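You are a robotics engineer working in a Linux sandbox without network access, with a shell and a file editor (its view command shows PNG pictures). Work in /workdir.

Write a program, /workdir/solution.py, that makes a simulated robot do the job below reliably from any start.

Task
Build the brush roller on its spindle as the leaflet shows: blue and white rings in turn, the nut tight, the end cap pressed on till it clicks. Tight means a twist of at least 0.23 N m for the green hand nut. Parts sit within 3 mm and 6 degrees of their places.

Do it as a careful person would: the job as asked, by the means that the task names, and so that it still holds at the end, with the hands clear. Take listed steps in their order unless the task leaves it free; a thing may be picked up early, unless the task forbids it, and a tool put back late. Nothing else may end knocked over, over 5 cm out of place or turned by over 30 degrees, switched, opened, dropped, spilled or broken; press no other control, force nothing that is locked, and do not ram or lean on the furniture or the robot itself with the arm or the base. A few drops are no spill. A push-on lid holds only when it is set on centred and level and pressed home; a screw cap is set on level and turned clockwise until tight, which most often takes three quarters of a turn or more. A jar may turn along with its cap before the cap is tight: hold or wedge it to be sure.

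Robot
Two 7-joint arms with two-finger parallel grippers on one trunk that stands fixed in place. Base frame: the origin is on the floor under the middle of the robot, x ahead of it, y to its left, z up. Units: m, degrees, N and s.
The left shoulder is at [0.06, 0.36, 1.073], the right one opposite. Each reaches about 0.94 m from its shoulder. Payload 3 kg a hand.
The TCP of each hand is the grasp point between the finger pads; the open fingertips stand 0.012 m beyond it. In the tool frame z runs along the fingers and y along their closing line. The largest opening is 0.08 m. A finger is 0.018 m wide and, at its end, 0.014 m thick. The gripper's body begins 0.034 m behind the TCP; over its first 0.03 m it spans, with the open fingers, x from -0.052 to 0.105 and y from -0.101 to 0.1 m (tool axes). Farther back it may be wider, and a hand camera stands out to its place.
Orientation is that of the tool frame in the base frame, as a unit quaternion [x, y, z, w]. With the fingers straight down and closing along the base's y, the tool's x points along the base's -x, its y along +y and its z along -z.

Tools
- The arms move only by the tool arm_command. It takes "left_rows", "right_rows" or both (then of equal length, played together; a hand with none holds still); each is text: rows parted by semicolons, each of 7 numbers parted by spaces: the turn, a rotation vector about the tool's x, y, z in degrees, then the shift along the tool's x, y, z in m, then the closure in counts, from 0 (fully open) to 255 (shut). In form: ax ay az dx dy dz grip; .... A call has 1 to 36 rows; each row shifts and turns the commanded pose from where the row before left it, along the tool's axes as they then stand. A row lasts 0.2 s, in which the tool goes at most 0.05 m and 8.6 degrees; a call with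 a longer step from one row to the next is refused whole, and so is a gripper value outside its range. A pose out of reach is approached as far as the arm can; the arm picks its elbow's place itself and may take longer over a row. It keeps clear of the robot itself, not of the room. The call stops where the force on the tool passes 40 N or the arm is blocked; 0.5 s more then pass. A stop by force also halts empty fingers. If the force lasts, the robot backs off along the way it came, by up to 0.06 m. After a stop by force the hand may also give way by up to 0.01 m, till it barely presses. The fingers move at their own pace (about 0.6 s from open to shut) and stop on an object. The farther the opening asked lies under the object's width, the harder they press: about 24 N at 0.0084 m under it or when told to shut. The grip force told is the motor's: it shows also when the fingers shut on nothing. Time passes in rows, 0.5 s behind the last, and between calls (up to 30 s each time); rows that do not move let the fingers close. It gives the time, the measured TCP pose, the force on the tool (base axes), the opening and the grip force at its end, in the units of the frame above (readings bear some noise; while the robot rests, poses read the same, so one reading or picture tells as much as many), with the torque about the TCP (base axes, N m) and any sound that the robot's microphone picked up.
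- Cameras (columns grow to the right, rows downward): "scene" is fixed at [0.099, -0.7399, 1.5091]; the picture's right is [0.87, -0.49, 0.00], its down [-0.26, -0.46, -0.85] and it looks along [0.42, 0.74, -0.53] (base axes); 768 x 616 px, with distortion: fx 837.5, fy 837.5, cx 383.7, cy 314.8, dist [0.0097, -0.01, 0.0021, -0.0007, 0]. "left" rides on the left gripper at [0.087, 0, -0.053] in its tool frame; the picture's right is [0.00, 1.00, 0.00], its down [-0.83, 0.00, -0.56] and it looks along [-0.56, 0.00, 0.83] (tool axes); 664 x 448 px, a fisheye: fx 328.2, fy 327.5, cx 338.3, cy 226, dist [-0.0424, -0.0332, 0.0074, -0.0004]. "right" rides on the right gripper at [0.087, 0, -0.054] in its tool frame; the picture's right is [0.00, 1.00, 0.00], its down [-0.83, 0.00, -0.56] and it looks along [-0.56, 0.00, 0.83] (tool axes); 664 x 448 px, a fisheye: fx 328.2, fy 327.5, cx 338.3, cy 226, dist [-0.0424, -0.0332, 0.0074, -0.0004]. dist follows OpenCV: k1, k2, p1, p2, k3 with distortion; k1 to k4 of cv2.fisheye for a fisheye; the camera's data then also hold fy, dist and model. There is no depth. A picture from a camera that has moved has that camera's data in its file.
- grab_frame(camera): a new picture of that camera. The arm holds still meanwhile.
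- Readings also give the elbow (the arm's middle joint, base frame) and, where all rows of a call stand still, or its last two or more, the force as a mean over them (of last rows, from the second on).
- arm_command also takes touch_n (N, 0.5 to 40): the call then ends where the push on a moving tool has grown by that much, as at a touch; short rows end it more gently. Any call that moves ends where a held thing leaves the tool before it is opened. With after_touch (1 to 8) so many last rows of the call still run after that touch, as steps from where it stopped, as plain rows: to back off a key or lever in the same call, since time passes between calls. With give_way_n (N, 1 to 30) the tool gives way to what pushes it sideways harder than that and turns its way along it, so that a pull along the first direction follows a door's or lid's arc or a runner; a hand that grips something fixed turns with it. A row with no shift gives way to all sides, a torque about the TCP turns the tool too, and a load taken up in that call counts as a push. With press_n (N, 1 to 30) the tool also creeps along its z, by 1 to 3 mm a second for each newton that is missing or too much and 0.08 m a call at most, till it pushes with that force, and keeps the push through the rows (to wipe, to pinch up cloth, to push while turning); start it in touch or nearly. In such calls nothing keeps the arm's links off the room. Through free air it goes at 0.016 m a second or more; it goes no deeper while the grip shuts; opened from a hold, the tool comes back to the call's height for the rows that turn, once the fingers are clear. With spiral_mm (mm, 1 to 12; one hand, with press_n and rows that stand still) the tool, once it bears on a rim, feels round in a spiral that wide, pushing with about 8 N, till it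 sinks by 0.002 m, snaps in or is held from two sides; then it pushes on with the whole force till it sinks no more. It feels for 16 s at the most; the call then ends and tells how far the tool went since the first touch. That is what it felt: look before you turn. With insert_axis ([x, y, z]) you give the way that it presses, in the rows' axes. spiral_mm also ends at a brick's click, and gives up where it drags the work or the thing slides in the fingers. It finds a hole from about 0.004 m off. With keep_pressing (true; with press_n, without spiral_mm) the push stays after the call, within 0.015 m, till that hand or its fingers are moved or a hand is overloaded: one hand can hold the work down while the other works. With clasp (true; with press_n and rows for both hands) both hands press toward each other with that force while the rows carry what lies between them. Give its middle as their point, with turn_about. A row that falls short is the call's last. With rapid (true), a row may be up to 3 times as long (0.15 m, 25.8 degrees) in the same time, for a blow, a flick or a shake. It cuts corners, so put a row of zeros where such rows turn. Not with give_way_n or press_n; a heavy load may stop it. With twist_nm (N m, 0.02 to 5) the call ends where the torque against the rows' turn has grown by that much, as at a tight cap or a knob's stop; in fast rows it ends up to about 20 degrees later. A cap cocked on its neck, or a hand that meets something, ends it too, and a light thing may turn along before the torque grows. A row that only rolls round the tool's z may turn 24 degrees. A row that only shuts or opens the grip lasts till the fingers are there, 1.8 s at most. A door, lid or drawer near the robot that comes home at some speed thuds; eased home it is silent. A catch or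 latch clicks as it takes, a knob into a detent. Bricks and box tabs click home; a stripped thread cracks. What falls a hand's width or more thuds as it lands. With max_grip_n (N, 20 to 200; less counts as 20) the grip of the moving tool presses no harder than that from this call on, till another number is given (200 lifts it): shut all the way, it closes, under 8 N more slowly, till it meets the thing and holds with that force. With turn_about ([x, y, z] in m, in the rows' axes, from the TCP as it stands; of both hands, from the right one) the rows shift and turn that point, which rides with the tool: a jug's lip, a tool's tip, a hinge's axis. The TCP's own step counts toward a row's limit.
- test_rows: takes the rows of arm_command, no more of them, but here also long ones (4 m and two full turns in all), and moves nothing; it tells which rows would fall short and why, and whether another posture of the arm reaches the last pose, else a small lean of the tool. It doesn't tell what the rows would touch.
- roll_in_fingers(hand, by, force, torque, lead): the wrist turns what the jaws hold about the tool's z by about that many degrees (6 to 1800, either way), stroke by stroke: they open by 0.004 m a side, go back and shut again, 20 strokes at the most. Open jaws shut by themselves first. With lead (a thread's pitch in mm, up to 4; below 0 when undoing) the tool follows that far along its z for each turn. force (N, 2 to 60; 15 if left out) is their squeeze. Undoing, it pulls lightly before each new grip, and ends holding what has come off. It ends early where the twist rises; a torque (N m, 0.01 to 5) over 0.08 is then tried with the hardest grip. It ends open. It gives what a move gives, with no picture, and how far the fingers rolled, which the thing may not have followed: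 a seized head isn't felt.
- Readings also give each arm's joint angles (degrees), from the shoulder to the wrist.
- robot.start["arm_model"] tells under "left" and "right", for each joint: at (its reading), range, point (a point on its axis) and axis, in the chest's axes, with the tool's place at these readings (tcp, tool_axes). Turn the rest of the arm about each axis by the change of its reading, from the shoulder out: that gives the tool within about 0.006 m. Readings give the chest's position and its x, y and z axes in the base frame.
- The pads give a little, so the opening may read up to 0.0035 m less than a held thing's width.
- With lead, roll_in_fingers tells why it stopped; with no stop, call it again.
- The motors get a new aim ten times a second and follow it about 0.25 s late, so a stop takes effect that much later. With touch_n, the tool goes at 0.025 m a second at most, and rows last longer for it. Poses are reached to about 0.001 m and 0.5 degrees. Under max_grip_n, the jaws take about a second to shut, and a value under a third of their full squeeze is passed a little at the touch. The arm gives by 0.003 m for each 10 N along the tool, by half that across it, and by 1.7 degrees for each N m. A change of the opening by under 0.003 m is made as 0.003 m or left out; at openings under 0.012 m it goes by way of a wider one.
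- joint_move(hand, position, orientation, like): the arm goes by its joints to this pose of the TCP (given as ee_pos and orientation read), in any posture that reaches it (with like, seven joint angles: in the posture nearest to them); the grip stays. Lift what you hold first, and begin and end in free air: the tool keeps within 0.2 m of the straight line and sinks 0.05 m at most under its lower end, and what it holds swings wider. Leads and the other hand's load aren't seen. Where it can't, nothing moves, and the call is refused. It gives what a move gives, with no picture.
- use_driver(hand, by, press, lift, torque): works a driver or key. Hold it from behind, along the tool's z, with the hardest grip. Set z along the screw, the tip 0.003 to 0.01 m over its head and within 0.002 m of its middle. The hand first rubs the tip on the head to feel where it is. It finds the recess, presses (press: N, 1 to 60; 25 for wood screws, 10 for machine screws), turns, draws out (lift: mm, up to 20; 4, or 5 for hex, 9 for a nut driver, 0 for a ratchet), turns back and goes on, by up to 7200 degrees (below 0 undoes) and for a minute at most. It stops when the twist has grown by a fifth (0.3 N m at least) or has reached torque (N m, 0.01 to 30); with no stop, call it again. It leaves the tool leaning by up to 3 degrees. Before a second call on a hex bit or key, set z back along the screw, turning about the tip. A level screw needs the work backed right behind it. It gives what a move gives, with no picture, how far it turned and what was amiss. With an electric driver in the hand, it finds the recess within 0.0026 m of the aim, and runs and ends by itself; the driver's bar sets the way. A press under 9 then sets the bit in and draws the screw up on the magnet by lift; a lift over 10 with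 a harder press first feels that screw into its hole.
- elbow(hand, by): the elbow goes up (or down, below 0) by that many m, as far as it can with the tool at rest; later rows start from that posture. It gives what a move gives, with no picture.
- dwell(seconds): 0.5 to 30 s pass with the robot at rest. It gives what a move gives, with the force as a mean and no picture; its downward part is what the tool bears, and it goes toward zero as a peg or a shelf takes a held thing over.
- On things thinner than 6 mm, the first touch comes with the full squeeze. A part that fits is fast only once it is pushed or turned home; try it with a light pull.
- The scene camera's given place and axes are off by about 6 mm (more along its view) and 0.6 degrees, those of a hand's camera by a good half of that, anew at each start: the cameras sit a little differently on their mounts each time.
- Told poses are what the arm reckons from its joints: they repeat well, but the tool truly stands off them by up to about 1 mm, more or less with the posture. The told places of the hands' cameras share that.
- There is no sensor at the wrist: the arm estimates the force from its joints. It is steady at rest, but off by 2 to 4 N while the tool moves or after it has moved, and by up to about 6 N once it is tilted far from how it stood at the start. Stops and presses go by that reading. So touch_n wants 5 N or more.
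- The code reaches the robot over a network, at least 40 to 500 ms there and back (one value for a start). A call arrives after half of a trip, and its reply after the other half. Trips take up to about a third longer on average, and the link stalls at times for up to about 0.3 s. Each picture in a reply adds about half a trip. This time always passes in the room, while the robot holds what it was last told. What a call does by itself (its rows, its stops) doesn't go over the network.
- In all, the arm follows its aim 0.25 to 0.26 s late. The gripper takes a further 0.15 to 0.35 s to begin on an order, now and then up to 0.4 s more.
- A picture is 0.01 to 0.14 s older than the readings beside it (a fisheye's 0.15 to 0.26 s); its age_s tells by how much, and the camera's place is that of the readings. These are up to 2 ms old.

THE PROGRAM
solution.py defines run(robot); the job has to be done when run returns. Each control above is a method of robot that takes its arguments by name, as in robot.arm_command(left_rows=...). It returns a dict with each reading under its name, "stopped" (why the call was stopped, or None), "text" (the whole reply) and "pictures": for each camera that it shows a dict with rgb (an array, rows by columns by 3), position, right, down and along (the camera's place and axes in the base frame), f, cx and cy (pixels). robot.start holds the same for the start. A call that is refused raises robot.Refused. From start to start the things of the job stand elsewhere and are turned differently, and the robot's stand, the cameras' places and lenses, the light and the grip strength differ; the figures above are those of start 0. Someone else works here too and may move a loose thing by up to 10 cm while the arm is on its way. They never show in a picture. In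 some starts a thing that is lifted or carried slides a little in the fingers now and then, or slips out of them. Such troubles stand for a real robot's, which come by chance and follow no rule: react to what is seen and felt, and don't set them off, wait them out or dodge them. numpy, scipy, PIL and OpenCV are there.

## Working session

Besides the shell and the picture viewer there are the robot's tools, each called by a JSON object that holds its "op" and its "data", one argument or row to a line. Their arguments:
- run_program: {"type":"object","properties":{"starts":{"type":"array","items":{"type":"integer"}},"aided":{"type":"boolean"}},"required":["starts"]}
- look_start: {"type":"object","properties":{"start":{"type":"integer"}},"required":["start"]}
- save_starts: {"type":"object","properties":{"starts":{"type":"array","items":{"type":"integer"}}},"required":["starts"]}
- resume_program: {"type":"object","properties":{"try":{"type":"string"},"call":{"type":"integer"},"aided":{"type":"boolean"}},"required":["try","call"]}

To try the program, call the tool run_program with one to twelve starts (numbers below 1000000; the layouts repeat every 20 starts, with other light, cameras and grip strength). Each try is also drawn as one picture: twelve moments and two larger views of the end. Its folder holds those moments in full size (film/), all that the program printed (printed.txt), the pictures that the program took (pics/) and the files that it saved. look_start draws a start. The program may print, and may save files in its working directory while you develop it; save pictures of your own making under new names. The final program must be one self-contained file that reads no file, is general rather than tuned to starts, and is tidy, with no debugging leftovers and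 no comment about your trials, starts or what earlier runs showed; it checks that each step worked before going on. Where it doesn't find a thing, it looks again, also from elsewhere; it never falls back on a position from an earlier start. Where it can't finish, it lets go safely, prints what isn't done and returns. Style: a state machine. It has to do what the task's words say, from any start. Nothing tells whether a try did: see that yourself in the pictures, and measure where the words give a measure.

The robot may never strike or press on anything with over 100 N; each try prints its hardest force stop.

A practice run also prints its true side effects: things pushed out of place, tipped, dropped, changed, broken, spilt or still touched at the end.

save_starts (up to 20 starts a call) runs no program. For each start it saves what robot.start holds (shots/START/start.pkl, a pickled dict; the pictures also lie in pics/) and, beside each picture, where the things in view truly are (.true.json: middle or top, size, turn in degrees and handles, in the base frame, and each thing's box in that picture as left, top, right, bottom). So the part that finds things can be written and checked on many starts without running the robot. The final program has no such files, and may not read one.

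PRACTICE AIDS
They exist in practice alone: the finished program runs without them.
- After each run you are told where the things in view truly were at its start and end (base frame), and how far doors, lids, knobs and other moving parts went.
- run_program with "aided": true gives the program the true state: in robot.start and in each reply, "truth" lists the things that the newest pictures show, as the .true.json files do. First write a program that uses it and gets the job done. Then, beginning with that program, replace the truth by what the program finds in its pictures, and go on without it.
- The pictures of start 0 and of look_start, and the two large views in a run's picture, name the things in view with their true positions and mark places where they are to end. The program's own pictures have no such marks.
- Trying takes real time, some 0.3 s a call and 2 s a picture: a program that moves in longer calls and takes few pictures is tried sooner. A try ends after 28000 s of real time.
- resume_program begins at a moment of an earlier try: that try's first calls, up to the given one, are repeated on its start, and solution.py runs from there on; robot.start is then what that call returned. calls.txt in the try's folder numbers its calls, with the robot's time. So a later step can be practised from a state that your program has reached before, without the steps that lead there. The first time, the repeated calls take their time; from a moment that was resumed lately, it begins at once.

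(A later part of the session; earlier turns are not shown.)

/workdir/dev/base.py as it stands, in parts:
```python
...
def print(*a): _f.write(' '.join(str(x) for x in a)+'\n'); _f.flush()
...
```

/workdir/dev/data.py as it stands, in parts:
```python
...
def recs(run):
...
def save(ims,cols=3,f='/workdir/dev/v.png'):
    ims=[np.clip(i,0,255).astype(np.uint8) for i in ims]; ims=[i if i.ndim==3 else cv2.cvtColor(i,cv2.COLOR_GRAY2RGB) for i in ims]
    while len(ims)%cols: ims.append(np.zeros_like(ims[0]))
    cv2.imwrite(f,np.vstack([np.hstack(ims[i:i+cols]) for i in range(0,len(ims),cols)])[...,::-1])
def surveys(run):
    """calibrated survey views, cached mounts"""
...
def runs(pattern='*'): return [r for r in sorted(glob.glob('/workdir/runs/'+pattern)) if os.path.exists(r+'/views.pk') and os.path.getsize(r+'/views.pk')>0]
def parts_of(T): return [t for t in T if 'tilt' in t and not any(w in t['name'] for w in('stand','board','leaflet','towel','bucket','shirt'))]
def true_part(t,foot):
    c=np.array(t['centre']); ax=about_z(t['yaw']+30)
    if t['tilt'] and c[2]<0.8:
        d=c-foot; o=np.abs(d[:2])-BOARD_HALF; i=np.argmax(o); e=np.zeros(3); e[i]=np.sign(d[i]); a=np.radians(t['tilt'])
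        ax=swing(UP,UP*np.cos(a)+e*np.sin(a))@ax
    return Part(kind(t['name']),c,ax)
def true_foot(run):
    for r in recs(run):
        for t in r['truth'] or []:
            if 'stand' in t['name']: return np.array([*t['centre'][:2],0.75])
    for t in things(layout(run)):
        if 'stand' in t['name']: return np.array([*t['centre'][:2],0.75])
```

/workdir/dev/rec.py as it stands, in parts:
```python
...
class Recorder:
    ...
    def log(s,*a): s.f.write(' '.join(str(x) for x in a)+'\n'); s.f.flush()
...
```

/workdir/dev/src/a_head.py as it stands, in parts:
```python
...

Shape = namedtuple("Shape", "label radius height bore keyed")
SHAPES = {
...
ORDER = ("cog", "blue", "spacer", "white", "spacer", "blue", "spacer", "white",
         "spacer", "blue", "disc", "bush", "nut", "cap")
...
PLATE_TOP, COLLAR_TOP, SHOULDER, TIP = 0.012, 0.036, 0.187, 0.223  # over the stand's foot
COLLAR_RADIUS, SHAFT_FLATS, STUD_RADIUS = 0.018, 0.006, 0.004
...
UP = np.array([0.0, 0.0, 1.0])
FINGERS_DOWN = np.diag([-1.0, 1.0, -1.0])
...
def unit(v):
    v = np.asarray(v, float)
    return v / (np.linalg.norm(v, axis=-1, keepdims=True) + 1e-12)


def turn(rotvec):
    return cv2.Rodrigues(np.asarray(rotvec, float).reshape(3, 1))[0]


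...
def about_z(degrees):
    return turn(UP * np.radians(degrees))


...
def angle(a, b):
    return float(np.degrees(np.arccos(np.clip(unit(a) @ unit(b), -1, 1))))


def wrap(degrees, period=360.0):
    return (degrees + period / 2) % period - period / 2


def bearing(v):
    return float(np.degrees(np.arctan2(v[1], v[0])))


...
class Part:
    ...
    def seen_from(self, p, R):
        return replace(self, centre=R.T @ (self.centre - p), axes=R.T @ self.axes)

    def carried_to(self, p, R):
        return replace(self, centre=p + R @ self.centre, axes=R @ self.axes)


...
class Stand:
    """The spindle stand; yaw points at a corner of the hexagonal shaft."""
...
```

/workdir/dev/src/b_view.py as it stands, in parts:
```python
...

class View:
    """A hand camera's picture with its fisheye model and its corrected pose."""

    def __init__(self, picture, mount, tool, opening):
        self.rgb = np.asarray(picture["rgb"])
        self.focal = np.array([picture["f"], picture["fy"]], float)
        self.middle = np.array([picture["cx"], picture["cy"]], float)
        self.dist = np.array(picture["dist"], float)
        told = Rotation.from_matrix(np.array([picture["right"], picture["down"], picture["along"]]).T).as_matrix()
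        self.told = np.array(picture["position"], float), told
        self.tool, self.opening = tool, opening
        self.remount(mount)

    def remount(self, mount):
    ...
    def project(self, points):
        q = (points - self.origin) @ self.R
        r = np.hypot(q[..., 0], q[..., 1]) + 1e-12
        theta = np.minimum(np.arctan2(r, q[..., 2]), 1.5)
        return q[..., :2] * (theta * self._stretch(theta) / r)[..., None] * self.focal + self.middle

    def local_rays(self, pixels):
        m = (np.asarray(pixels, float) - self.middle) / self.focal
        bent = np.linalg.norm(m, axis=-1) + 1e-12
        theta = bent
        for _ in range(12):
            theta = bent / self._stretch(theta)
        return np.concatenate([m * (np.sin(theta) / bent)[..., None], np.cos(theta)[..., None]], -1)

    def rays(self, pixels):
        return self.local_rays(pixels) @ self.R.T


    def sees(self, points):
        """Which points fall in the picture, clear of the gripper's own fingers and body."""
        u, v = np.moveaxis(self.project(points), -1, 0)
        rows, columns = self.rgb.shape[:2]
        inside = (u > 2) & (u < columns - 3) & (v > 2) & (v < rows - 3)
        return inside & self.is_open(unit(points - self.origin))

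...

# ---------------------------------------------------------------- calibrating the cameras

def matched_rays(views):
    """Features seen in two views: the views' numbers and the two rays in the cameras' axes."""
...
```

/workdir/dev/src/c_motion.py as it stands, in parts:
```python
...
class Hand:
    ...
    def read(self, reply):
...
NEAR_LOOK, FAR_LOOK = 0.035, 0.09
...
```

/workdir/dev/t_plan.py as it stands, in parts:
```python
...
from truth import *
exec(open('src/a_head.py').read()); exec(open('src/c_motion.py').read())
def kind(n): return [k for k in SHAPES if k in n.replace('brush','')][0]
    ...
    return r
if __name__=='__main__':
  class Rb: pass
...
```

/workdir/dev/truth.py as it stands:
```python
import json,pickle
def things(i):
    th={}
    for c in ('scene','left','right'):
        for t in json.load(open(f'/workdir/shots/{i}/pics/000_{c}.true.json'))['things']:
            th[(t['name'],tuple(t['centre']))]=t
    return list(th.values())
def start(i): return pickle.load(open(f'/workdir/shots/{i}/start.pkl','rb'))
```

View /workdir/dev/v.png

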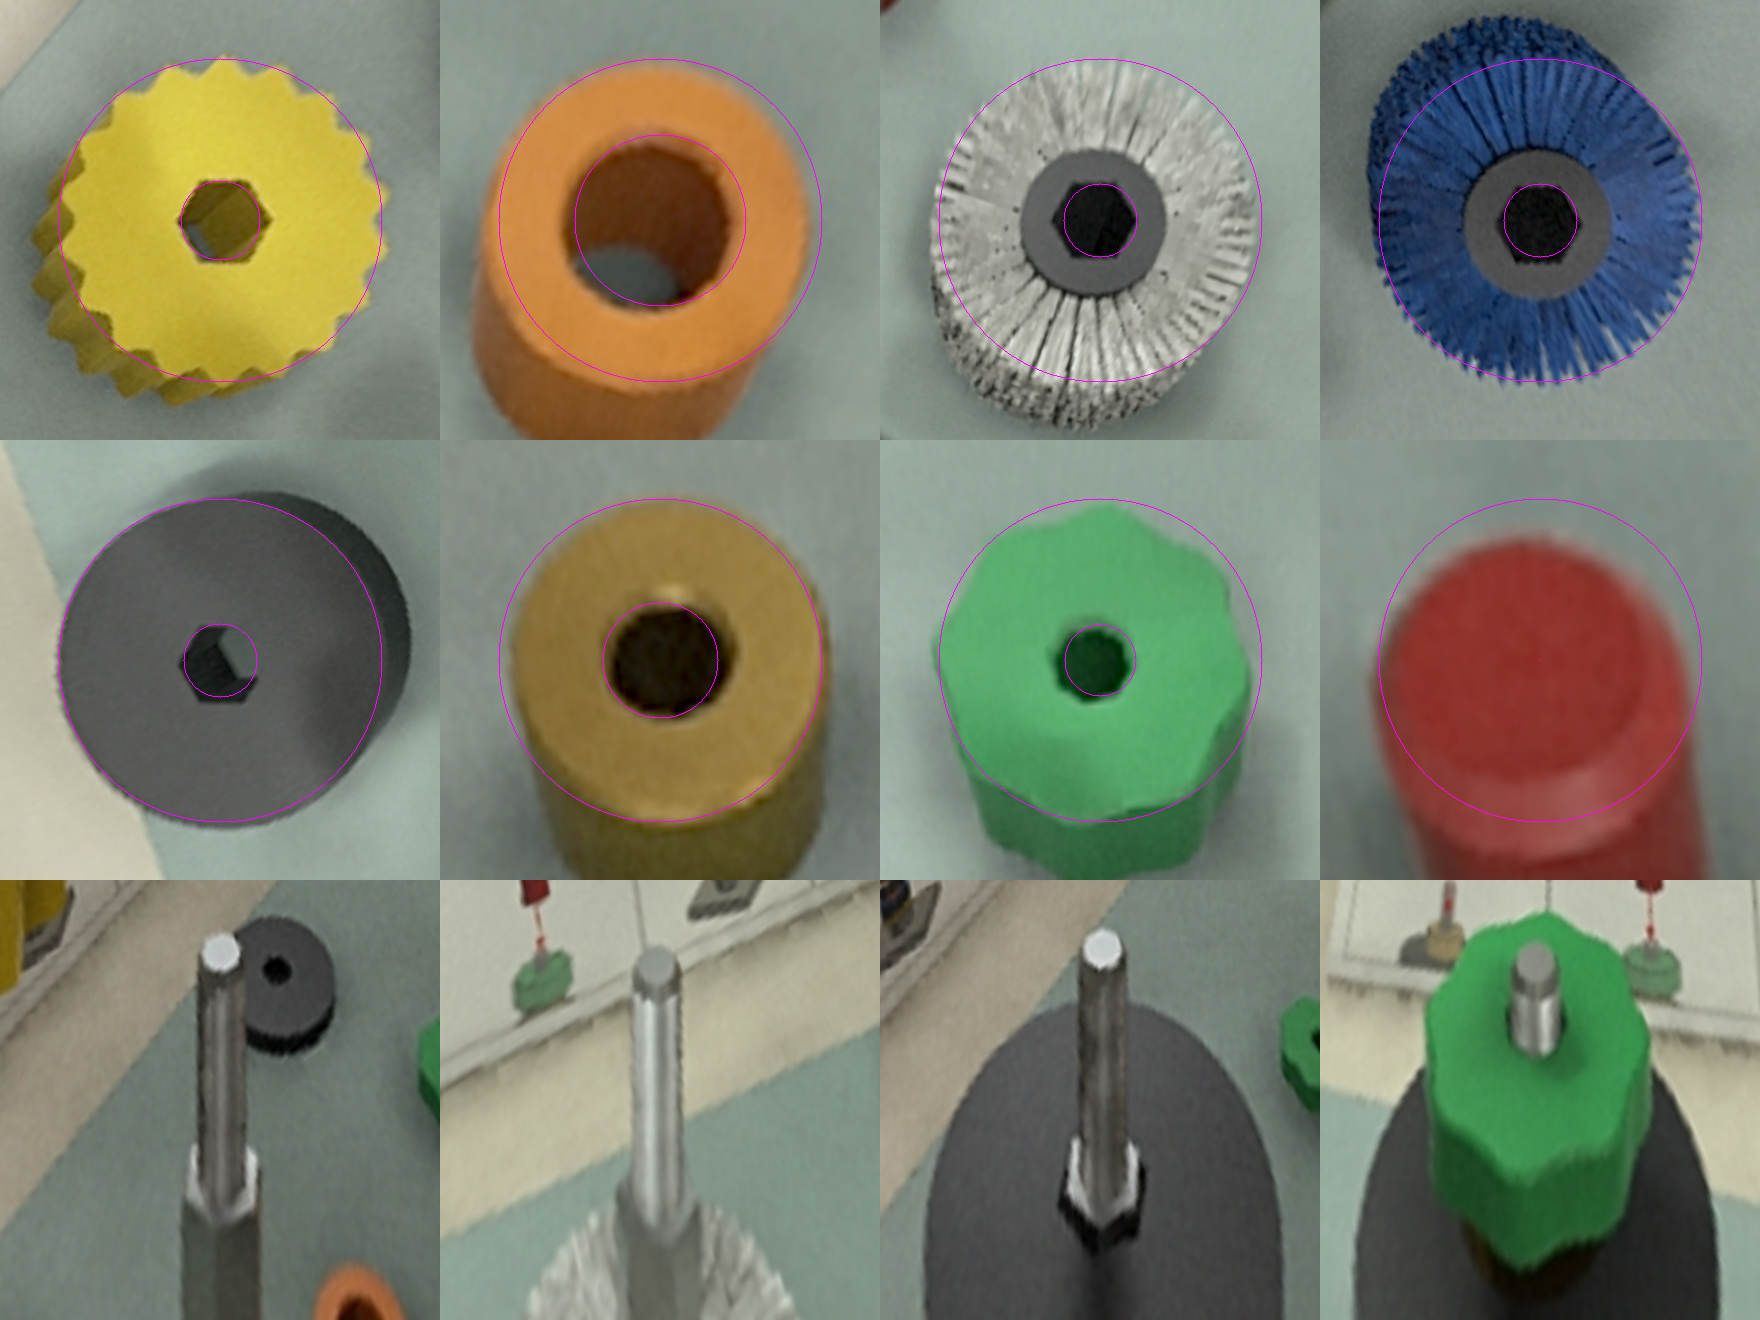

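```bash
cd /workdir/dev; python - <<'EOF'
s=open('src/a_head.py').read()
a=s.index('Shape = namedtuple'); b=s.index('ORDER = ')
s=s[:a]+'''Shape = namedtuple("Shape", "label radius height bore keyed chamfers hub lobes ripple hues",
                   defaults=(False, (0.0002, 0.0002), 0.0, 0, 0.0, None))
SHAPES = {
    "cog": Shape("yellow drive cog", 0.0262, 0.012, 0.0064, True, lobes=20, ripple=0.0022, hues=(42, 70)),
    "blue": Shape("blue brush ring", 0.0275, 0.016, 0.0064, True, hub=0.0123, hues=(205, 245)),
    "white": Shape("white brush ring", 0.0275, 0.016, 0.0064, True, hub=0.0123),
    "spacer": Shape("orange spacer", 0.0143, 0.012, 0.0074, chamfers=(0.0006, 0.0006), hues=(13, 35)),
    "disc": Shape("black guard disc", 0.0275, 0.009, 0.0064, True),
    "bush": Shape("brass bush", 0.012, 0.012, 0.0045, chamfers=(0.0006, 0.0006), hues=(35, 62)),
    "nut": Shape("green hand nut", 0.018, 0.015, 0.0042, chamfers=(0.0006, 0.0006), lobes=8, ripple=0.0018,
                 hues=(110, 155)),
    "cap": Shape("red end cap", 0.0085, 0.015, 0.0, chamfers=(0.0002, 0.0016), hues=(-20, 13)),
}
'''+s[b:]
open('src/a_head.py','w').write(s)
s=open('src/b_view.py').read()
s=s.replace("""        self.tool, self.opening = tool, opening
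""","""        self.tool, self.opening = tool, opening
        self._slopes = {}
""").replace("""        return self.local_rays(pixels) @ self.R.T


""","""        return self.local_rays(pixels) @ self.R.T

""").replace("""

# ---------------------------------------------------------------- calibrating""","""
    def edge_strength(self, pixels, normals, blur):
        \"\"\"How plainly, from 0 to 1, the colour changes across the normals at these pixels.\"\"\"
        if blur not in self._slopes:
            shade = np.log(self.rgb.astype(np.float32) + 20) @ OPPONENTS
            shade = cv2.GaussianBlur(shade, (0, 0), blur) * np.hypot(blur, 0.8) * 2.5
            self._slopes[blur] = [cv2.Sobel(shade, -1, *order, scale=1 / 8) for order in ((1, 0), (0, 1))]
        across, down = (cv2.remap(slope, pixels.astype(np.float32), None, cv2.INTER_LINEAR) for slope in self._slopes[blur])
        step = across * normals[..., :1] + down * normals[..., 1:]
        step = np.sqrt(np.einsum("...i,...i->...", step, step))
        return step / (step + 0.5)


# ---------------------------------------------------------------- calibrating""").replace("""class View:
""","""OPPONENTS = np.array([[1 / 3, 1.2, 0.6], [1 / 3, -1.2, 0.6], [1 / 3, 0, -1.2]], np.float32)


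class View:
""")
open('src/b_view.py','w').write(s)
EOF
cat > src/b_vz_fit.py <<'EOF'
# ---------------------------------------------------------------- fitting outlines to edges
# An outline is an array of short strokes (two points each) with a weight for each stroke.

def rim_strokes(radius, z, count=48):
    """Strokes round the z axis; radius may be a function of the angle."""
    a = (np.arange(count)[:, None] + [0.45, 0.55]) * 2 * np.pi / count
    r = radius(a) if callable(radius) else radius
    return np.stack([r * np.cos(a), r * np.sin(a), np.full_like(a, z)], -1)


def line_strokes(a, b, count):
    share = (np.arange(count)[:, None] + [0.45, 0.55]) / count
    return np.asarray(a) + share[..., None] * np.subtract(b, a)


def hexagon(flats):
    return lambda a: flats / np.cos(a % (np.pi / 3) - np.pi / 6)


def joined(pieces):
    return (np.concatenate([strokes for strokes, _ in pieces]),
            np.concatenate([np.broadcast_to(weight, len(strokes)) for strokes, weight in pieces]))


def flanks(radius, bottom, top, eye, count):
    """The two lines along which an upright cylinder meets the background."""
    half = np.arccos(min(1.0, radius / np.hypot(eye[0], eye[1])))
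    angles = np.arctan2(eye[1], eye[0]) + np.array([half, -half])
    return np.concatenate([line_strokes([x, y, bottom], [x, y, top], count)
                           for x, y in zip(radius * np.cos(angles), radius * np.sin(angles))])


def turned_rims(profile, eye, ripple=lambda a: 0.0, count=48):
    """The rims of a turned body that the eye sees; its profile lists radius and height from the bottom up."""
    normals = [(0, -1)] + [(z1 - z0, r0 - r1) for (r0, z0), (r1, z1) in zip(profile, profile[1:])] + [(0, 1)]
    pieces = []
    for i, (radius, z) in enumerate(profile):
        strokes = rim_strokes(lambda a: radius - ripple(a), z, count)
        to_eye = eye - strokes[:, 0]
        outward = np.sum(unit(strokes[:, 0, :2]) * to_eye[:, :2], axis=1)
        below, above = (n[0] * outward + n[1] * to_eye[:, 2] > 0 for n in normals[i:i + 2])
        pieces.append((strokes, np.where(below != above, 1.0, 0.15 * below) * 48 / count))
    return pieces


def part_outline(part, eye, detailed=True):
    """Without detail, teeth and hexagons are taken as circles."""
    shape, eye = part.shape, (eye - part.centre) @ part.axes
    r, h, (low, high) = shape.radius, shape.height / 2, shape.chamfers
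    pieces = turned_rims([(r - low, -h), (r, low - h), (r, h - high), (r - high, h)], eye,
                         lambda a: shape.ripple * (1 - detailed * np.cos(shape.lobes * a)) / 2, max(48, 6 * shape.lobes))
    pieces.append((flanks(r - shape.ripple / 4, low - h, h - high, eye, 6), min(1.0, 0.7 * shape.height / r)))
    face, facing = np.copysign(h, eye[2]), float(abs(eye[2]) - h > 0.2 * np.linalg.norm(eye))
    if shape.hub:
        pieces = [(strokes, weight * 0.5) for strokes, weight in pieces] + [(rim_strokes(shape.hub, face), facing)]
    if shape.bore:
        bore = hexagon(shape.bore) if shape.keyed and detailed else shape.bore * (1.05 if shape.keyed else 1)
        pieces.append((rim_strokes(bore, face, 36), facing * (1.0 if shape.keyed else 0.5)))
    strokes, weights = joined(pieces)
    return strokes @ part.axes.T + part.centre, weights


def climb(score, root, rounds=8, crowd=120):
    """A cross-entropy search from zero for the best score; root spans the first trials."""
    rng, mean, cover = np.random.default_rng(0), np.zeros(len(root)), root @ root.T
    for _ in range(rounds):
        steps = rng.standard_normal((crowd, len(root))) @ np.linalg.cholesky(cover).T
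        steps[0] = 0
        best = steps[np.argsort(-score(mean + steps))[:12]]
        mean = mean + best.mean(0)
        cover = 0.25 * cover + 0.75 * (np.atleast_2d(np.cov(best.T)) + 0.3 * np.outer(best.mean(0), best.mean(0)))
    return mean


def traced(outline, x, view):
    """The strokes that a view shows: which they are, and their pixels, normals and weights."""
    strokes, weights = outline(x, view)
    shown = (weights > 0) & view.sees(strokes[:, 0])
    ends = view.project(strokes[shown])
    return shown, ends[:, 0], unit(ends[:, 1] - ends[:, 0])[:, ::-1] * [1, -1], weights[shown]


def edge_score(outline, x, views, blur):
    total = weight = 0.0
    for view in views:
        shown, pixels, normals, weights = traced(outline, x, view)
        if shown.any():
            total += view.edge_strength(pixels[None], normals, blur)[0] @ weights
            weight += weights.sum()
    return total / max(weight, 20.0)


def fit_edges(outline, x, spread, views, blurs, near=False, pull=0.003, anchor=None):
    """Adjusts the numbers x, each by about its spread, till outline(x, view) lies on the pictures' edges.

    The pictures are blurred less at each step; near says that x is right to a pixel or two already.
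    """
    x, spread = np.array(x, float), np.array(spread, float)
    anchor = x if anchor is None else np.array(anchor, float)
    for step, blur in enumerate(blurs):
        traces = []
        for view in views:
            shown, pixels, normals, weights = traced(outline, x, view)
            if shown.any():
                moved = [view.project(outline(x + nudge, view)[0][shown, 0]) for nudge in np.diag(spread) * 0.01]
                traces.append((view, pixels, normals.astype(np.float32), weights, (np.array(moved) - pixels) * 100))
        if not traces:
            break
        total = max(sum(trace[3].sum() for trace in traces), 20.0)
        root = np.eye(len(x))
        if step or near:
            across = np.hstack([np.sum(slopes * normals, -1) * np.sqrt(weights) for _, _, normals, weights, slopes in traces])
            root = np.linalg.cholesky(np.linalg.inv(across @ across.T / total / (0.4 + 0.6 * blur) ** 2 + root))

        def score(trials):
            found = sum(view.edge_strength(pixels + np.tensordot(trials, slopes, 1), normals, blur) @ weights
                        for view, pixels, normals, weights, slopes in traces)
            return found / total - pull * np.sum((trials + (x - anchor) / spread) ** 2, axis=1)

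        x = x + climb(score, root, crowd=120 if step or near else 240) * spread
    return x, edge_score(outline, x, views, blurs[-1])


def fit_part(part, views, shifts, tilts, blurs=(4, 2), frame=lambda view: (np.zeros(3), np.eye(3))):
    """Refines a part's pose; shifts and tilts list the vectors by about which it may move and turn.

    frame gives, for each view, the frame in which the part's pose is told.
    """
    moves = np.array([[*shift, 0, 0, 0, 0] for shift in shifts] + [[0, 0, 0, *np.radians(tilt), 0] for tilt in tilts]
                     + [[0, 0, 0, 0, 0, 0, 0.3]])

    def posed(x):
        move = x @ moves[:len(x)]
        return replace(part, centre=part.centre + move[:3], axes=turn(move[3:6]) @ part.axes @ turn(UP * move[6]))

    def outline(x, view):
        return part_outline(posed(x).carried_to(*frame(view)), view.origin, len(x) == len(moves))

    x, near = np.zeros(len(moves) - 1), not blurs
    if blurs:
        x = fit_edges(outline, x, np.ones(len(x)), views, blurs)[0]
    if part.shape.keyed or part.shape.lobes:
        period = 360 / np.gcd(6 * part.shape.keyed, part.shape.lobes)
        spins = np.radians(np.arange(-period / 2, period / 2, 3)) / 0.3
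        x = max((np.r_[x, spin] for spin in spins), key=lambda trial: edge_score(outline, trial, views, 1.2))
    anchor = np.r_[np.zeros(len(moves) - 1), x[len(moves) - 1:]]
    x, quality = fit_edges(outline, x, np.ones(len(x)), views, (1.2, 0.7), True, anchor=anchor)
    return replace(posed(x), quality=quality)


EOF
cat > t5.py <<'EOF'
from data import *
def draw(v,strokes,w,half=110,z=2):
    c=v.project(strokes[:,0]).mean(0); x0,y0=(c-half).astype(int)
    im=cv2.warpAffine(v.rgb,np.array([[z,0,-x0*z],[0,z,-y0*z]],float),(2*half*z,2*half*z),flags=cv2.INTER_CUBIC)
    ok=(w>0)&v.sees(strokes[:,0])
    for q in (v.project(strokes[ok,0])-[x0,y0])*z: cv2.circle(im,tuple((q*16).round().astype(int)),12,(255,0,255),-1,cv2.LINE_AA,4)
    return im
def groups(run):
    V,M=surveys(run); G=[]
    for r in recs(run):
        t=r['tag'].split()
        if len(t)<3: continue
        if t[2]=='hover': G.append(dict(kind=t[1],i=int(t[0]),hand=r['hand']))
        G[-1].setdefault(t[2],[]).append((r,view(r,M[r['hand']][0])))
    return G
if __name__=='__main__':
  rng=np.random.default_rng(1); ims=[]
  for run in runs(sys.argv[1]):
    foot=true_foot(run)
    for g in groups(run):
        if 'near' not in g: continue
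        r,near=g['near'][0]; far=g['far'][0][1]
        t=min(parts_of(r['truth']),key=lambda t:np.linalg.norm(np.array(t['centre'])-r['p'])); p=true_part(t,foot)
        p0=replace(p,centre=p.centre+rng.normal(0,0.002,3),axes=p.axes@about_z(rng.uniform(0,360)))
        t0=time.time(); f=fit_part(p0,[far,near],np.eye(3)*0.003,[(8,0,0),(0,8,0)]); dt=time.time()-t0
        s=f"{run[-7:]} {g['hand'][0]} {p.kind:6} tilt{t['tilt']:3} d={((f.centre-p.centre)@near.tool[1]*1000).round(1)} dtilt={angle(f.axis,p.axis):.1f} dyaw={wrap(bearing(f.axes[:,0])-bearing(p.axes[:,0]),60 if p.shape.keyed else 45):.1f} q={f.quality:.2f} {dt:.1f}s"
        if 'above' in g and g['stud'][0][0]['width']>0.01:
            vs=[v for _,v in g['stud']]
            G=far.tool; axis=f.axis; pg=near.tool[0]-unit(p.axis+UP)*NEAR_LOOK
            held=f.seen_from(pg,near.tool[1]); held.centre[1]=0
            h=fit_part(held,vs,np.diag([0.003,0.002,0.003]),[(0,5,0)],frame=lambda v:v.tool)
            s+=f" | hand d={((h.centre-held.centre)*1000).round(1)} pitch={angle(h.axis,held.axis):.1f} dyaw={wrap(bearing(h.axes[:,0])-bearing(held.axes[:,0]),60 if p.shape.keyed else 45):.1f} q={h.quality:.2f}"
            ims+=[draw(near,*part_outline(f,near.origin),half=80),draw(vs[0],*part_outline(h.carried_to(*vs[0].tool),vs[0].origin),half=80)]
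        print(s)
  save([ims[2*i+j] for i in (0,1,2,3,10,11,12,13) for j in(0,1)],4)
EOF
python t5.py '008_start46'
```

```text
start46 l cog    tilt  0 d=[-0.1 -0.7 -0.1] dtilt=2.4 dyaw=0.8 q=0.52 0.3s | hand d=[-1.5 -0.9 -0.1] pitch=1.0 dyaw=-0.3 q=0.52
start46 l blue   tilt  0 d=[-0.4 -0.8 -0.1] dtilt=0.1 dyaw=0.5 q=0.57 0.2s | hand d=[ 0.3 -0.7 -0.5] pitch=0.7 dyaw=1.9 q=0.50
start46 l spacer tilt  0 d=[-0.5 -0.8  0.2] dtilt=1.6 dyaw=13.7 q=0.59 0.2s | hand d=[-0.6 -0.9  0.7] pitch=0.3 dyaw=0.0 q=0.61
start46 r white  tilt  0 d=[ 0.9  0.8 -0.2] dtilt=2.4 dyaw=-1.5 q=0.47 0.2s | hand d=[ 0.1  0.8 -0.5] pitch=0.3 dyaw=0.6 q=0.43
start46 r spacer tilt  0 d=[ 0.3  0.8 -0.4] dtilt=1.3 dyaw=4.4 q=0.57 0.2s | hand d=[-1.5  1.3  1.9] pitch=1.7 dyaw=0.0 q=0.54
start46 l blue   tilt  0 d=[-0.3 -0.9 -0.5] dtilt=0.3 dyaw=0.6 q=0.57 0.2s | hand d=[-0.5 -1.   3.9] pitch=0.4 dyaw=2.0 q=0.54
start46 l spacer tilt  0 d=[-0.8 -0.5  0.4] dtilt=2.6 dyaw=9.7 q=0.57 0.2s | hand d=[-1.3 -0.8  2.2] pitch=1.5 dyaw=0.0 q=0.52
start46 r white  tilt  0 d=[ 1.   0.5 -0.4] dtilt=1.6 dyaw=-0.4 q=0.48 0.2s | hand d=[-1.9  1.  -0.2] pitch=0.4 dyaw=-1.2 q=0.40
start46 r spacer tilt  0 d=[0.3 0.8 0.4] dtilt=1.4 dyaw=14.2 q=0.60 0.2s | hand d=[-1.4  1.   2. ] pitch=0.7 dyaw=-0.0 q=0.59
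start46 l blue   tilt  0 d=[-0.1 -0.8  0.2] dtilt=0.2 dyaw=1.2 q=0.57 0.2s | hand d=[-0.2 -0.9 -0.2] pitch=0.5 dyaw=0.9 q=0.50
start46 r disc   tilt  0 d=[ 1.2  0.9 -1.5] dtilt=0.1 dyaw=2.4 q=0.49 0.2s | hand d=[1.  1.  1.6] pitch=0.3 dyaw=5.8 q=0.56
start46 l bush   tilt  0 d=[-1.  -0.9  1. ] dtilt=2.3 dyaw=8.2 q=0.57 0.2s | hand d=[-1.7 -0.7  0.1] pitch=1.4 dyaw=-0.0 q=0.63
start46 r nut    tilt  0 d=[-0.9  0.8  1.1] dtilt=2.8 dyaw=-6.7 q=0.47 0.2s | hand d=[-7.9  1.2  4.7] pitch=0.9 dyaw=0.9 q=0.46
start46 r cap    tilt  0 d=[-0.7  0.8  1.2] dtilt=0.5 dyaw=-7.1 q=0.61 0.2s | hand d=[-1.2  1.2 -0.8] pitch=0.9 dyaw=-0.0 q=0.70
```

View /workdir/dev/v.png

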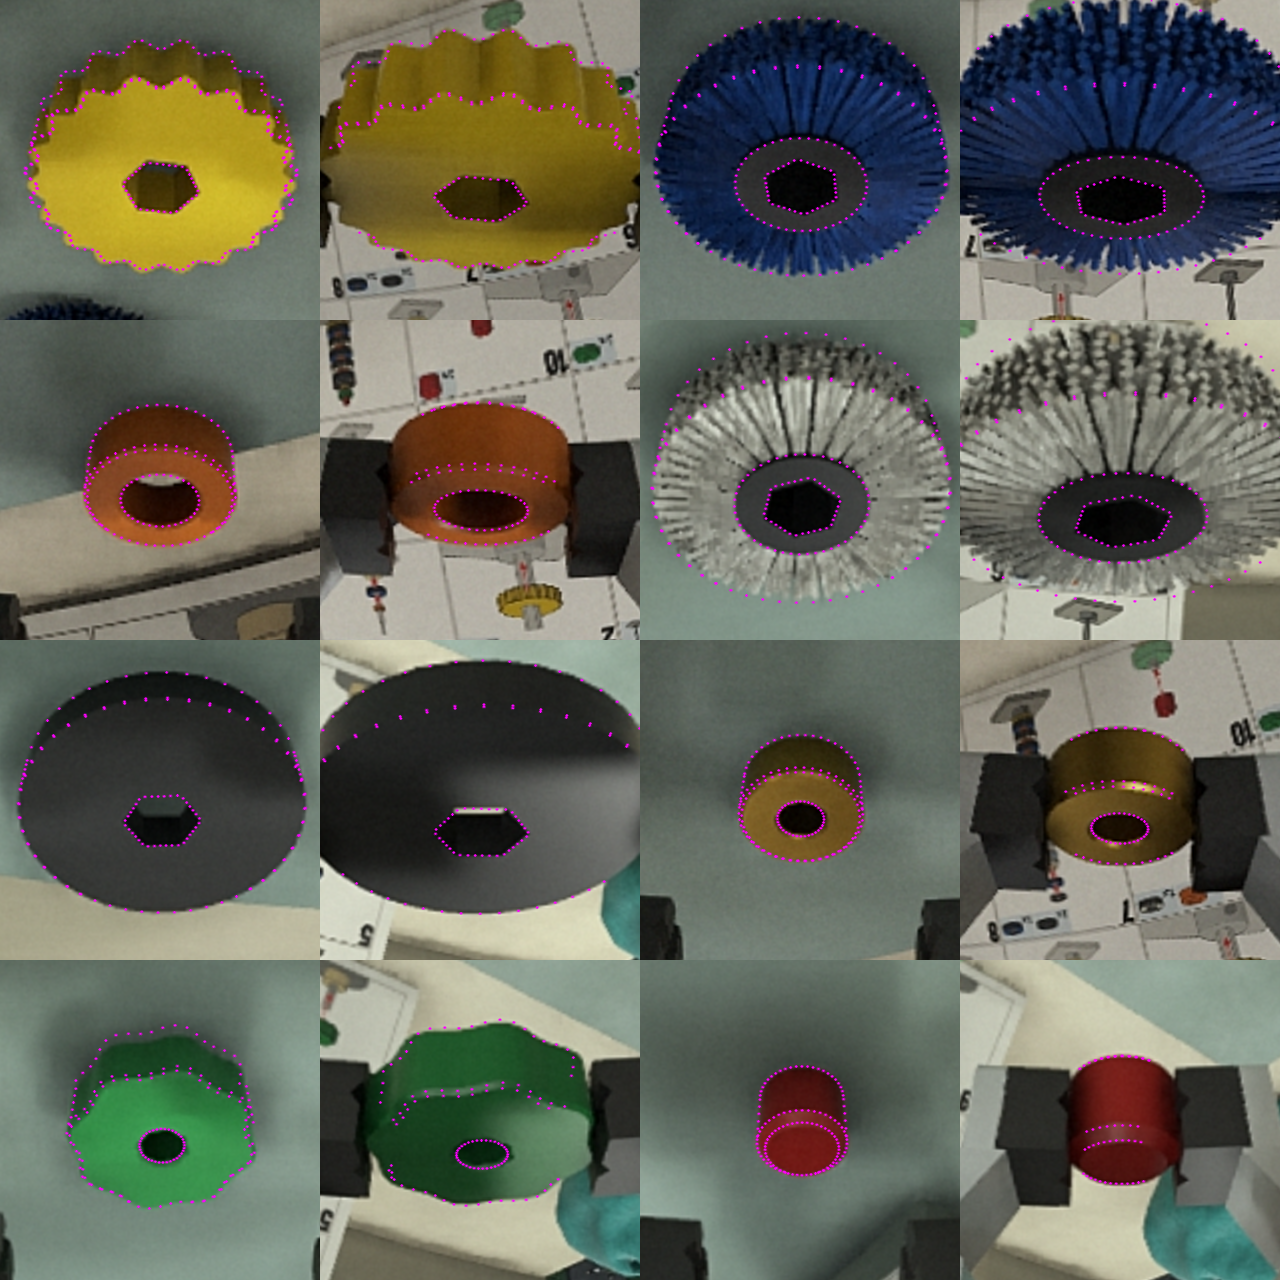

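```bash
cd /workdir/dev; python - <<'EOF'
s=open('src/a_head.py').read()
s=s.replace('''keyed chamfers hub lobes ripple hues",
                   defaults=(False, (0.0002, 0.0002), 0.0, 0, 0.0, None))''','''keyed chamfers hub recess lobes ripple hues",
                   defaults=(False, (0.0002, 0.0002), 0.0, 0.0, 0, 0.0, None))''')
open('src/a_head.py','w').write(s)
s=open('src/b_vz_fit.py').read()
s=s.replace("r, h, (low, high) = shape.radius, shape.height / 2, shape.chamfers","r, h, (low, high) = shape.radius, shape.height / 2 - shape.recess, shape.chamfers")
s=s.replace("face, facing = np.copysign(h, eye[2])","face, facing = np.copysign(shape.height / 2, eye[2])")
open('src/b_vz_fit.py','w').write(s)
EOF
cat > t6.py <<'EOF'
from t5 import *
res={}
for run in runs('00[78]*'):
    foot=true_foot(run)
    for g in groups(run):
        if 'near' not in g: continue
        r,near=g['near'][0]; far=g['far'][0][1]
        t=min(parts_of(r['truth']),key=lambda t:np.linalg.norm(np.array(t['centre'])-r['p'])); p=true_part(t,foot)
        if t['tilt']: continue
        k=p.kind; S=SHAPES[k]; p.centre[2]=(0.75 if p.centre[2]>0.751 else 0.74)+S.height/2
        f=fit_part(p,[far,near],np.eye(3)[:2]*0.002,[])
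        def out(x,v):
            SHAPES[k]=S._replace(radius=S.radius+x[3],bore=S.bore and S.bore+x[4],hub=S.hub and S.hub+x[5],ripple=S.ripple and S.ripple+x[5],recess=S.recess+x[6],chamfers=(S.chamfers[0],max(1e-5,S.chamfers[1]+x[7])) if k=='cap' else (max(1e-5,S.chamfers[0]+x[7]*(S.chamfers[0]>0.0002)),)*2)
            return part_outline(replace(f,centre=f.centre+[x[0],x[1],0],axes=f.axes@turn(UP*x[2])),v.origin)
        x,q=fit_edges(out,np.zeros(8),[.001,.001,.1,.001,.0005,.0005,.001 if S.hub else .0003,.0004],[far,near],(1.5,1.2,.7,.7,.7),True,pull=0.001)
        out(x,near); s=SHAPES[k]; SHAPES[k]=S
        res.setdefault(k,[]).append(np.array([s.radius,s.bore,s.hub,s.ripple,s.recess,*s.chamfers,q/1000])*1000)
for k,v in res.items(): print(k,len(v),np.median(v,0).round(2),np.std(v,0).round(2))
EOF
python t6.py; grep -h "l  p\|r  p" ../runs/008_start4[36]/log.txt | grep -o "w=0.0[0-5][0-9]*" | sort | uniq -c | sort -k2 | awk '$1>8' | tr '\n' ' '
```

```text
cog 5 [25.67  6.28  0.    1.14  0.57  0.2   0.2   0.55] [0.17 0.08 0.   0.07 0.11 0.   0.   0.02]
blue 9 [27.57  6.39 12.58  0.    1.14  0.2   0.2   0.58] [0.17 0.08 0.09 0.   0.18 0.   0.   0.02]
spacer 13 [14.27  7.33  0.    0.    0.32  0.23  0.23  0.59] [0.07 0.1  0.   0.   0.09 0.1  0.1  0.02]
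white 8 [27.62  6.26 12.58  0.    0.47  0.2   0.2   0.48] [0.07 0.04 0.11 0.   0.11 0.   0.   0.01]
disc 2 [27.82  6.38  0.    0.    0.    0.2   0.2   0.47] [0.02 0.   0.   0.   0.04 0.   0.   0.02]
bush 2 [11.69  4.22  0.    0.    0.3   0.23  0.23  0.57] [0.02 0.03 0.   0.   0.05 0.11 0.11 0.01]
nut 2 [17.6   4.07  0.    1.43  0.49  0.57  0.57  0.46] [0.05 0.05 0.   0.04 0.11 0.28 0.28 0.01]
cap 2 [8.19 0.   0.   0.   0.05 0.2  1.73 0.61] [0.02 0.   0.   0.   0.02 0.   0.06 0.01]
     12 w=0.0163      12 w=0.0164      24 w=0.023      24 w=0.0276      72 w=0.0278      12 w=0.0343      12 w=0.0352      15 w=0.0444      10 w=0.0446      25 w=0.0448      15 w=0.0449      12 w=0.0506      12 w=0.0509      10 w=0.0522      13 w=0.0523      13 w=0.0544      12 w=0.0545      16 w=0.0546       9 w=0.0547      13 w=0.0548      22 w=0.055      56 w=0.0552 
```

```bash
cd /workdir/dev; python - <<'EOF'
s=open('src/a_head.py').read()
a=s.index('SHAPES = {'); b=s.index('ORDER = ')
s=s[:a]+'''SHAPES = {
    "cog": Shape("yellow drive cog", 0.0259, 0.012, 0.0063, True, recess=0.0003, lobes=20, ripple=0.0016, hues=(42, 70)),
    "blue": Shape("blue brush ring", 0.0276, 0.016, 0.0064, True, hub=0.0126, recess=0.001, hues=(205, 245)),
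    "white": Shape("white brush ring", 0.0276, 0.016, 0.0063, True, hub=0.0126, recess=0.0006),
    "spacer": Shape("orange spacer", 0.01425, 0.012, 0.00735, chamfers=(0.0006, 0.0006), hues=(13, 35)),
    "disc": Shape("black guard disc", 0.0277, 0.009, 0.0064, True),
    "bush": Shape("brass bush", 0.0117, 0.012, 0.00425, chamfers=(0.0006, 0.0006), hues=(35, 62)),
    "nut": Shape("green hand nut", 0.0176, 0.015, 0.0041, chamfers=(0.0008, 0.0008), recess=0.0002, lobes=8,
                 ripple=0.0015, hues=(110, 155)),
    "cap": Shape("red end cap", 0.00825, 0.015, 0.0, chamfers=(0.0002, 0.0017), hues=(-20, 13)),
}
'''+s[b:]
open('src/a_head.py','w').write(s)
EOF
cat >> src/b_vz_fit.py <<'EOF'
def spindle_outline(stand, eye, bare_from):
    """The stud and the hexagonal shaft, from the height bare_from upwards."""
    axes = about_z(stand.yaw)
    eye = (eye - stand.foot) @ axes
    neck = TIP - 0.003
    rims = turned_rims([(STUD_RADIUS, SHOULDER), (STUD_RADIUS, neck), (STUD_RADIUS - 0.001, TIP)], eye, count=24)
    pieces = [(strokes, weights * 0.5) for strokes, weights in rims[1:]]
    bottom = max(bare_from, SHOULDER + 0.002)
    pieces.append((flanks(STUD_RADIUS, bottom, neck, eye, 20), min(1.0, (neck - bottom) / 0.015)))
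    if bare_from < SHOULDER - 0.01:
        for a in np.radians(np.arange(0, 360, 60)):
            corner = np.array([np.cos(a), np.sin(a), 0]) * SHAFT_FLATS / np.cos(np.pi / 6)
            left, right = (np.array([np.cos(b), np.sin(b), 0]) @ (eye - corner) > 0 for b in (a - np.pi / 6, a + np.pi / 6))
            line = line_strokes(corner + UP * max(bare_from, SHOULDER - 0.05), corner + UP * (SHOULDER - 0.004), 16)
            pieces.append((line, min(1.0, (SHOULDER - bare_from) / 0.05) * (0.7 if left != right else 0.25 * left)))
    strokes, weights = joined(pieces)
    return strokes @ axes.T + stand.foot, weights


def fit_spindle(stand, views, bare_from, spread=0.002):
    def outline(x, view):
        return spindle_outline(Stand(x, stand.yaw), view.origin, bare_from)

    foot, quality = fit_edges(outline, stand.foot, [spread, spread, 0.0015], views, (2.5, 1.2, 0.7))
    return Stand(foot, stand.yaw), quality


EOF
cat > t7.py <<'EOF'
from t5 import *
import re
def grasp_pose(run,n):
    L=open(run+'/log.txt').read().split('\n'); i=[j for j,l in enumerate(L) if l.startswith(f'#{n} look')][0]
    l=[l for l in L[i+1:i+8] if ' p=' in l and float(re.search(r'w=([\d.]+)',l).group(1))<float(re.search(r'w=([\d.]+)',L[i+1]).group(1))-0.003][0]
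    p=np.array(eval(re.search(r'p=(\[.*?\])',l).group(1))); e=eval(re.search(r'e=(\[.*?\])',l).group(1))
    return p,Rotation.from_euler('ZYX',e,degrees=True).as_matrix()@FINGERS_DOWN
if __name__=='__main__':
  rng=np.random.default_rng(1); ims=[]
  for run in runs(sys.argv[1]):
    foot=true_foot(run); print(run)
    for g in groups(run):
        if 'above' not in g or g['stud'][0][0]['width']<0.01: continue
        r,near=g['near'][0]; far=g['far'][0][1]
        t=min(parts_of(r['truth']),key=lambda t:np.linalg.norm(np.array(t['centre'])-r['p'])); p=true_part(t,foot)
        p0=replace(p,centre=p.centre+rng.normal(0,0.002,3),axes=p.axes@about_z(rng.uniform(0,360)))
        f=fit_part(p0,[far,near],np.eye(3)*0.003,[(8,0,0),(0,8,0)] if t['tilt'] else [])
        s=f"{g['hand'][0]} {p.kind:6} t{t['tilt']:3} d={((f.centre-p.centre)@near.tool[1]*1000).round(1)} dt={angle(f.axis,p.axis):.1f} q={f.quality:.2f}"
        vs=[v for _,v in g['stud']]
        held=f.seen_from(*grasp_pose(run,r['n'])); held.centre[1]=0
        h=fit_part(held,vs,np.diag([0.0015,0.001,0.003]),[(0,3,0)],frame=lambda v:v.tool)
        s+=f" | hand d={((h.centre-held.centre)*1000).round(1)} pitch={angle(h.axis,held.axis):.1f} dyaw={wrap(bearing(h.axes[:,0])-bearing(held.axes[:,0]),60 if p.shape.keyed else 45):.1f} q={h.quality:.2f}"
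        bare=COLLAR_TOP+sum(SHAPES[k].height for k in ORDER[:g['i']])
        st,q=fit_spindle(Stand(foot+rng.normal(0,0.0015,3)*[1,1,.5],0),vs,bare)
        s+=f" | stud {((st.foot-foot)@vs[0].tool[1]*1000).round(1)} q={q:.2f}"
        now=[t for t in parts_of(g['stud'][1][0]['truth']) if t['centre'][2]>0.98]
        if now: s+=f" rel err {(((h.carried_to(*vs[1].tool).centre-st.foot)-(np.array(now[0]['centre'])-foot))@vs[0].tool[1]*1000).round(1)}"
        ims+=[draw(v,*spindle_outline(st,v.origin,bare),half=55,z=2) for v in vs]
        print(s)
  save(ims[:56],8)
EOF
python t7.py '008_start4*'
```

```text
/workdir/runs/008_start43
l cog    t  0 d=[0.1 0.5 0.7] dt=0.0 q=0.53 | hand d=[ 0.7 -0.1 -1.1] pitch=0.6 dyaw=1.2 q=0.51 | stud [1.2 0.4 0.2] q=0.41 rel err [-0.6 -0.2 -0.6]
l blue   t 16 d=[ 0.4  2.  -0.4] dt=0.4 q=0.55 | hand d=[-0.6 -0.3  0.2] pitch=0.3 dyaw=0.3 q=0.49 | stud [ 0.9 -0.2  0.1] q=0.37 rel err [-1.3  0.1 -0.1]
l spacer t 38 d=[ 1.6  0.1 -0.6] dt=1.7 q=0.59 | hand d=[-0.9 -0.3  1.4] pitch=3.1 dyaw=-0.2 q=0.53 | stud [ 1.   0.1 -0.2] q=0.38 rel err [-0.6 -0.6  0.5]
r white  t  0 d=[0.3 1.3 0.3] dt=0.0 q=0.45 | hand d=[-1.   1.2  0.6] pitch=2.4 dyaw=4.2 q=0.43 | stud [0.6 1.5 0.1] q=0.40 rel err [-0.9 -0.5  0.9]
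r spacer t  0 d=[ 0.1  1.2 -0.3] dt=0.0 q=0.55 | hand d=[-1.4  1.2  0.9] pitch=0.6 dyaw=-0.0 q=0.54 | stud [ 0.5  1.4 -0.3] q=0.34 rel err [-1.5 -0.3  0.9]
l blue   t  0 d=[0.5 0.4 0.5] dt=0.0 q=0.57 | hand d=[-0.2 -0.1 -0.7] pitch=0.2 dyaw=0.9 q=0.51 | stud [1.  0.2 0.1] q=0.41 rel err [-1.  -0.5 -0.6]
l spacer t  0 d=[ 1.4  0.5 -0.3] dt=0.0 q=0.56 | hand d=[-1.2 -0.2  0.8] pitch=0.4 dyaw=0.0 q=0.54 | stud [ 0.9  0.5 -0. ] q=0.35 rel err [-0.7 -0.6  0.2]
r white  t  0 d=[0.7 1.4 0.4] dt=0.0 q=0.46 | hand d=[-0.7  0.9  0.3] pitch=1.5 dyaw=0.4 q=0.41 | stud [0.5 1.4 0.4] q=0.39 rel err [-0.4 -0.2  0.5]
r spacer t  0 d=[0.1 1.5 0.7] dt=0.0 q=0.58 | hand d=[-1.8  0.9  0.1] pitch=1.3 dyaw=0.0 q=0.53 | stud [-0.1  1.3  0.1] q=0.27 rel err [-0.8 -0.1  0.7]
l blue   t  0 d=[ 1.1  0.3 -0.4] dt=0.0 q=0.57 | hand d=[-0.7 -0.   0.5] pitch=0.1 dyaw=1.3 q=0.53 | stud [1.  0.5 0.1] q=0.38 rel err [-1.1 -0.5  0.2]
r disc   t  0 d=[ 0.5  1.4 -0.3] dt=0.0 q=0.45 | hand d=[-0.5  0.9 -0.3] pitch=0.8 dyaw=0.9 q=0.47 | stud [0.2 1.2 0.4] q=0.40 rel err [ 0.1 -0.3 -0.7]
l bush   t  0 d=[1.1 0.6 0.3] dt=0.0 q=0.56 | hand d=[-1.7 -0.1  0.8] pitch=0.7 dyaw=-0.0 q=0.57 | stud [0.9 0.6 0.2] q=0.39 rel err [-1.3 -0.7  1.2]
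r nut    t  0 d=[-0.5  1.3  0. ] dt=0.0 q=0.45 | hand d=[-6.1  0.5  2.7] pitch=1.0 dyaw=-1.2 q=0.46 | stud [0.5 1.5 0.7] q=0.40 rel err [-6.5 -1.4  2.9]
r cap    t  0 d=[-1.2  1.1  0.3] dt=0.0 q=0.59 | hand d=[ 0.2  0.9 -1.1] pitch=0.4 dyaw=0.0 q=0.68 | stud [-0.1  1.1  0.1] q=0.51 rel err [ 0.  -0.2  0.3]
/workdir/runs/008_start46
l cog    t  0 d=[-0.4 -0.7  0. ] dt=0.0 q=0.54 | hand d=[ 0.5 -0.9 -0.1] pitch=0.7 dyaw=0.3 q=0.53 | stud [-0.5 -0.7  0.4] q=0.43 rel err [-0.  -0.1 -0.9]
l blue   t  0 d=[-0.6 -0.8  0. ] dt=0.0 q=0.59 | hand d=[ 0.3 -0.6 -0.2] pitch=0.0 dyaw=0.4 q=0.52 | stud [-0.2 -0.7  0.2] q=0.41 rel err [-0.2 -0.2 -0.4]
l spacer t  0 d=[-0.2 -0.8 -0.2] dt=0.0 q=0.59 | hand d=[-1.4 -0.9  0.6] pitch=0.7 dyaw=-0.0 q=0.61 | stud [-0.5 -0.8  0.4] q=0.41 rel err [-1.4 -0.3  0.3]
r white  t  0 d=[0.9 0.8 0. ] dt=0.0 q=0.48 | hand d=[-0.9  0.9  0.3] pitch=1.7 dyaw=3.1 q=0.45 | stud [0.6 0.8 0.4] q=0.38 rel err [-0.7  0.   0.4]
r spacer t  0 d=[ 0.5  0.8 -0.6] dt=0.0 q=0.57 | hand d=[-0.7  1.3  2.4] pitch=0.3 dyaw=0.0 q=0.54 | stud [0.  1.  0.6] q=0.38 rel err [-0.2  0.7  0.2]
l blue   t  0 d=[-0.4 -0.9 -0.4] dt=0.0 q=0.58 | hand d=[-0.2 -1.   3.1] pitch=0.3 dyaw=0.8 q=0.56 | stud [-0.3 -0.8  0.1] q=0.43 rel err [-0.1 -0.1 -0.2]
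l spacer t  0 d=[-0.3 -0.5 -0.2] dt=0.0 q=0.57 | hand d=[-1.3 -0.8  2.6] pitch=1.0 dyaw=0.0 q=0.52 | stud [-0.9 -0.7  0.3] q=0.33 rel err [-0.4 -0.4  0.3]
r white  t  0 d=[0.4 0.4 0.4] dt=0.0 q=0.48 | hand d=[-1.1  0.8  0.1] pitch=1.0 dyaw=8.6 q=0.41 | stud [-0.1  0.8  0.4] q=0.43 rel err [-0.5  0.5  0.7]
r spacer t  0 d=[0.4 0.8 0.2] dt=0.0 q=0.60 | hand d=[-1.3  1.   0.4] pitch=1.0 dyaw=-0.0 q=0.59 | stud [ 0.9  0.8 -0. ] q=0.31 rel err [-1.5  0.7  1.6]
l blue   t  0 d=[-0.1 -0.8  0.1] dt=0.0 q=0.58 | hand d=[-0.1 -0.9 -0.2] pitch=0.6 dyaw=-1.2 q=0.53 | stud [-0.1 -0.8  0. ] q=0.46 rel err [-0.4  0.4 -0.1]
r disc   t  0 d=[ 0.7  0.9 -0.9] dt=0.0 q=0.49 | hand d=[-0.5  1.   0.6] pitch=0.4 dyaw=3.9 q=0.56 | stud [0.2 1.  0.6] q=0.47 rel err [-0.6  0.2 -0.9]
l bush   t  0 d=[-0.2 -0.8  0. ] dt=0.0 q=0.58 | hand d=[-1.4 -0.8  0.8] pitch=1.0 dyaw=-0.0 q=0.64 | stud [-0.8 -1.   0.3] q=0.40 rel err [-0.7  0.   0.6]
r nut    t  0 d=[ 0.3  0.8 -0.5] dt=0.0 q=0.46 | hand d=[-5.2  1.   3.1] pitch=3.0 dyaw=-0.2 q=0.44 | stud [0.4 0.8 0.6] q=0.51 rel err [-5.1  0.7  2.5]
r cap    t  0 d=[ 0.3  0.8 -0. ] dt=0.0 q=0.62 | hand d=[-0.6  1.1 -0.6] pitch=0.6 dyaw=-0.0 q=0.71 | stud [-0.1  0.7  0.9] q=0.51 rel err [-0.6  0.2 -0.4]
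```

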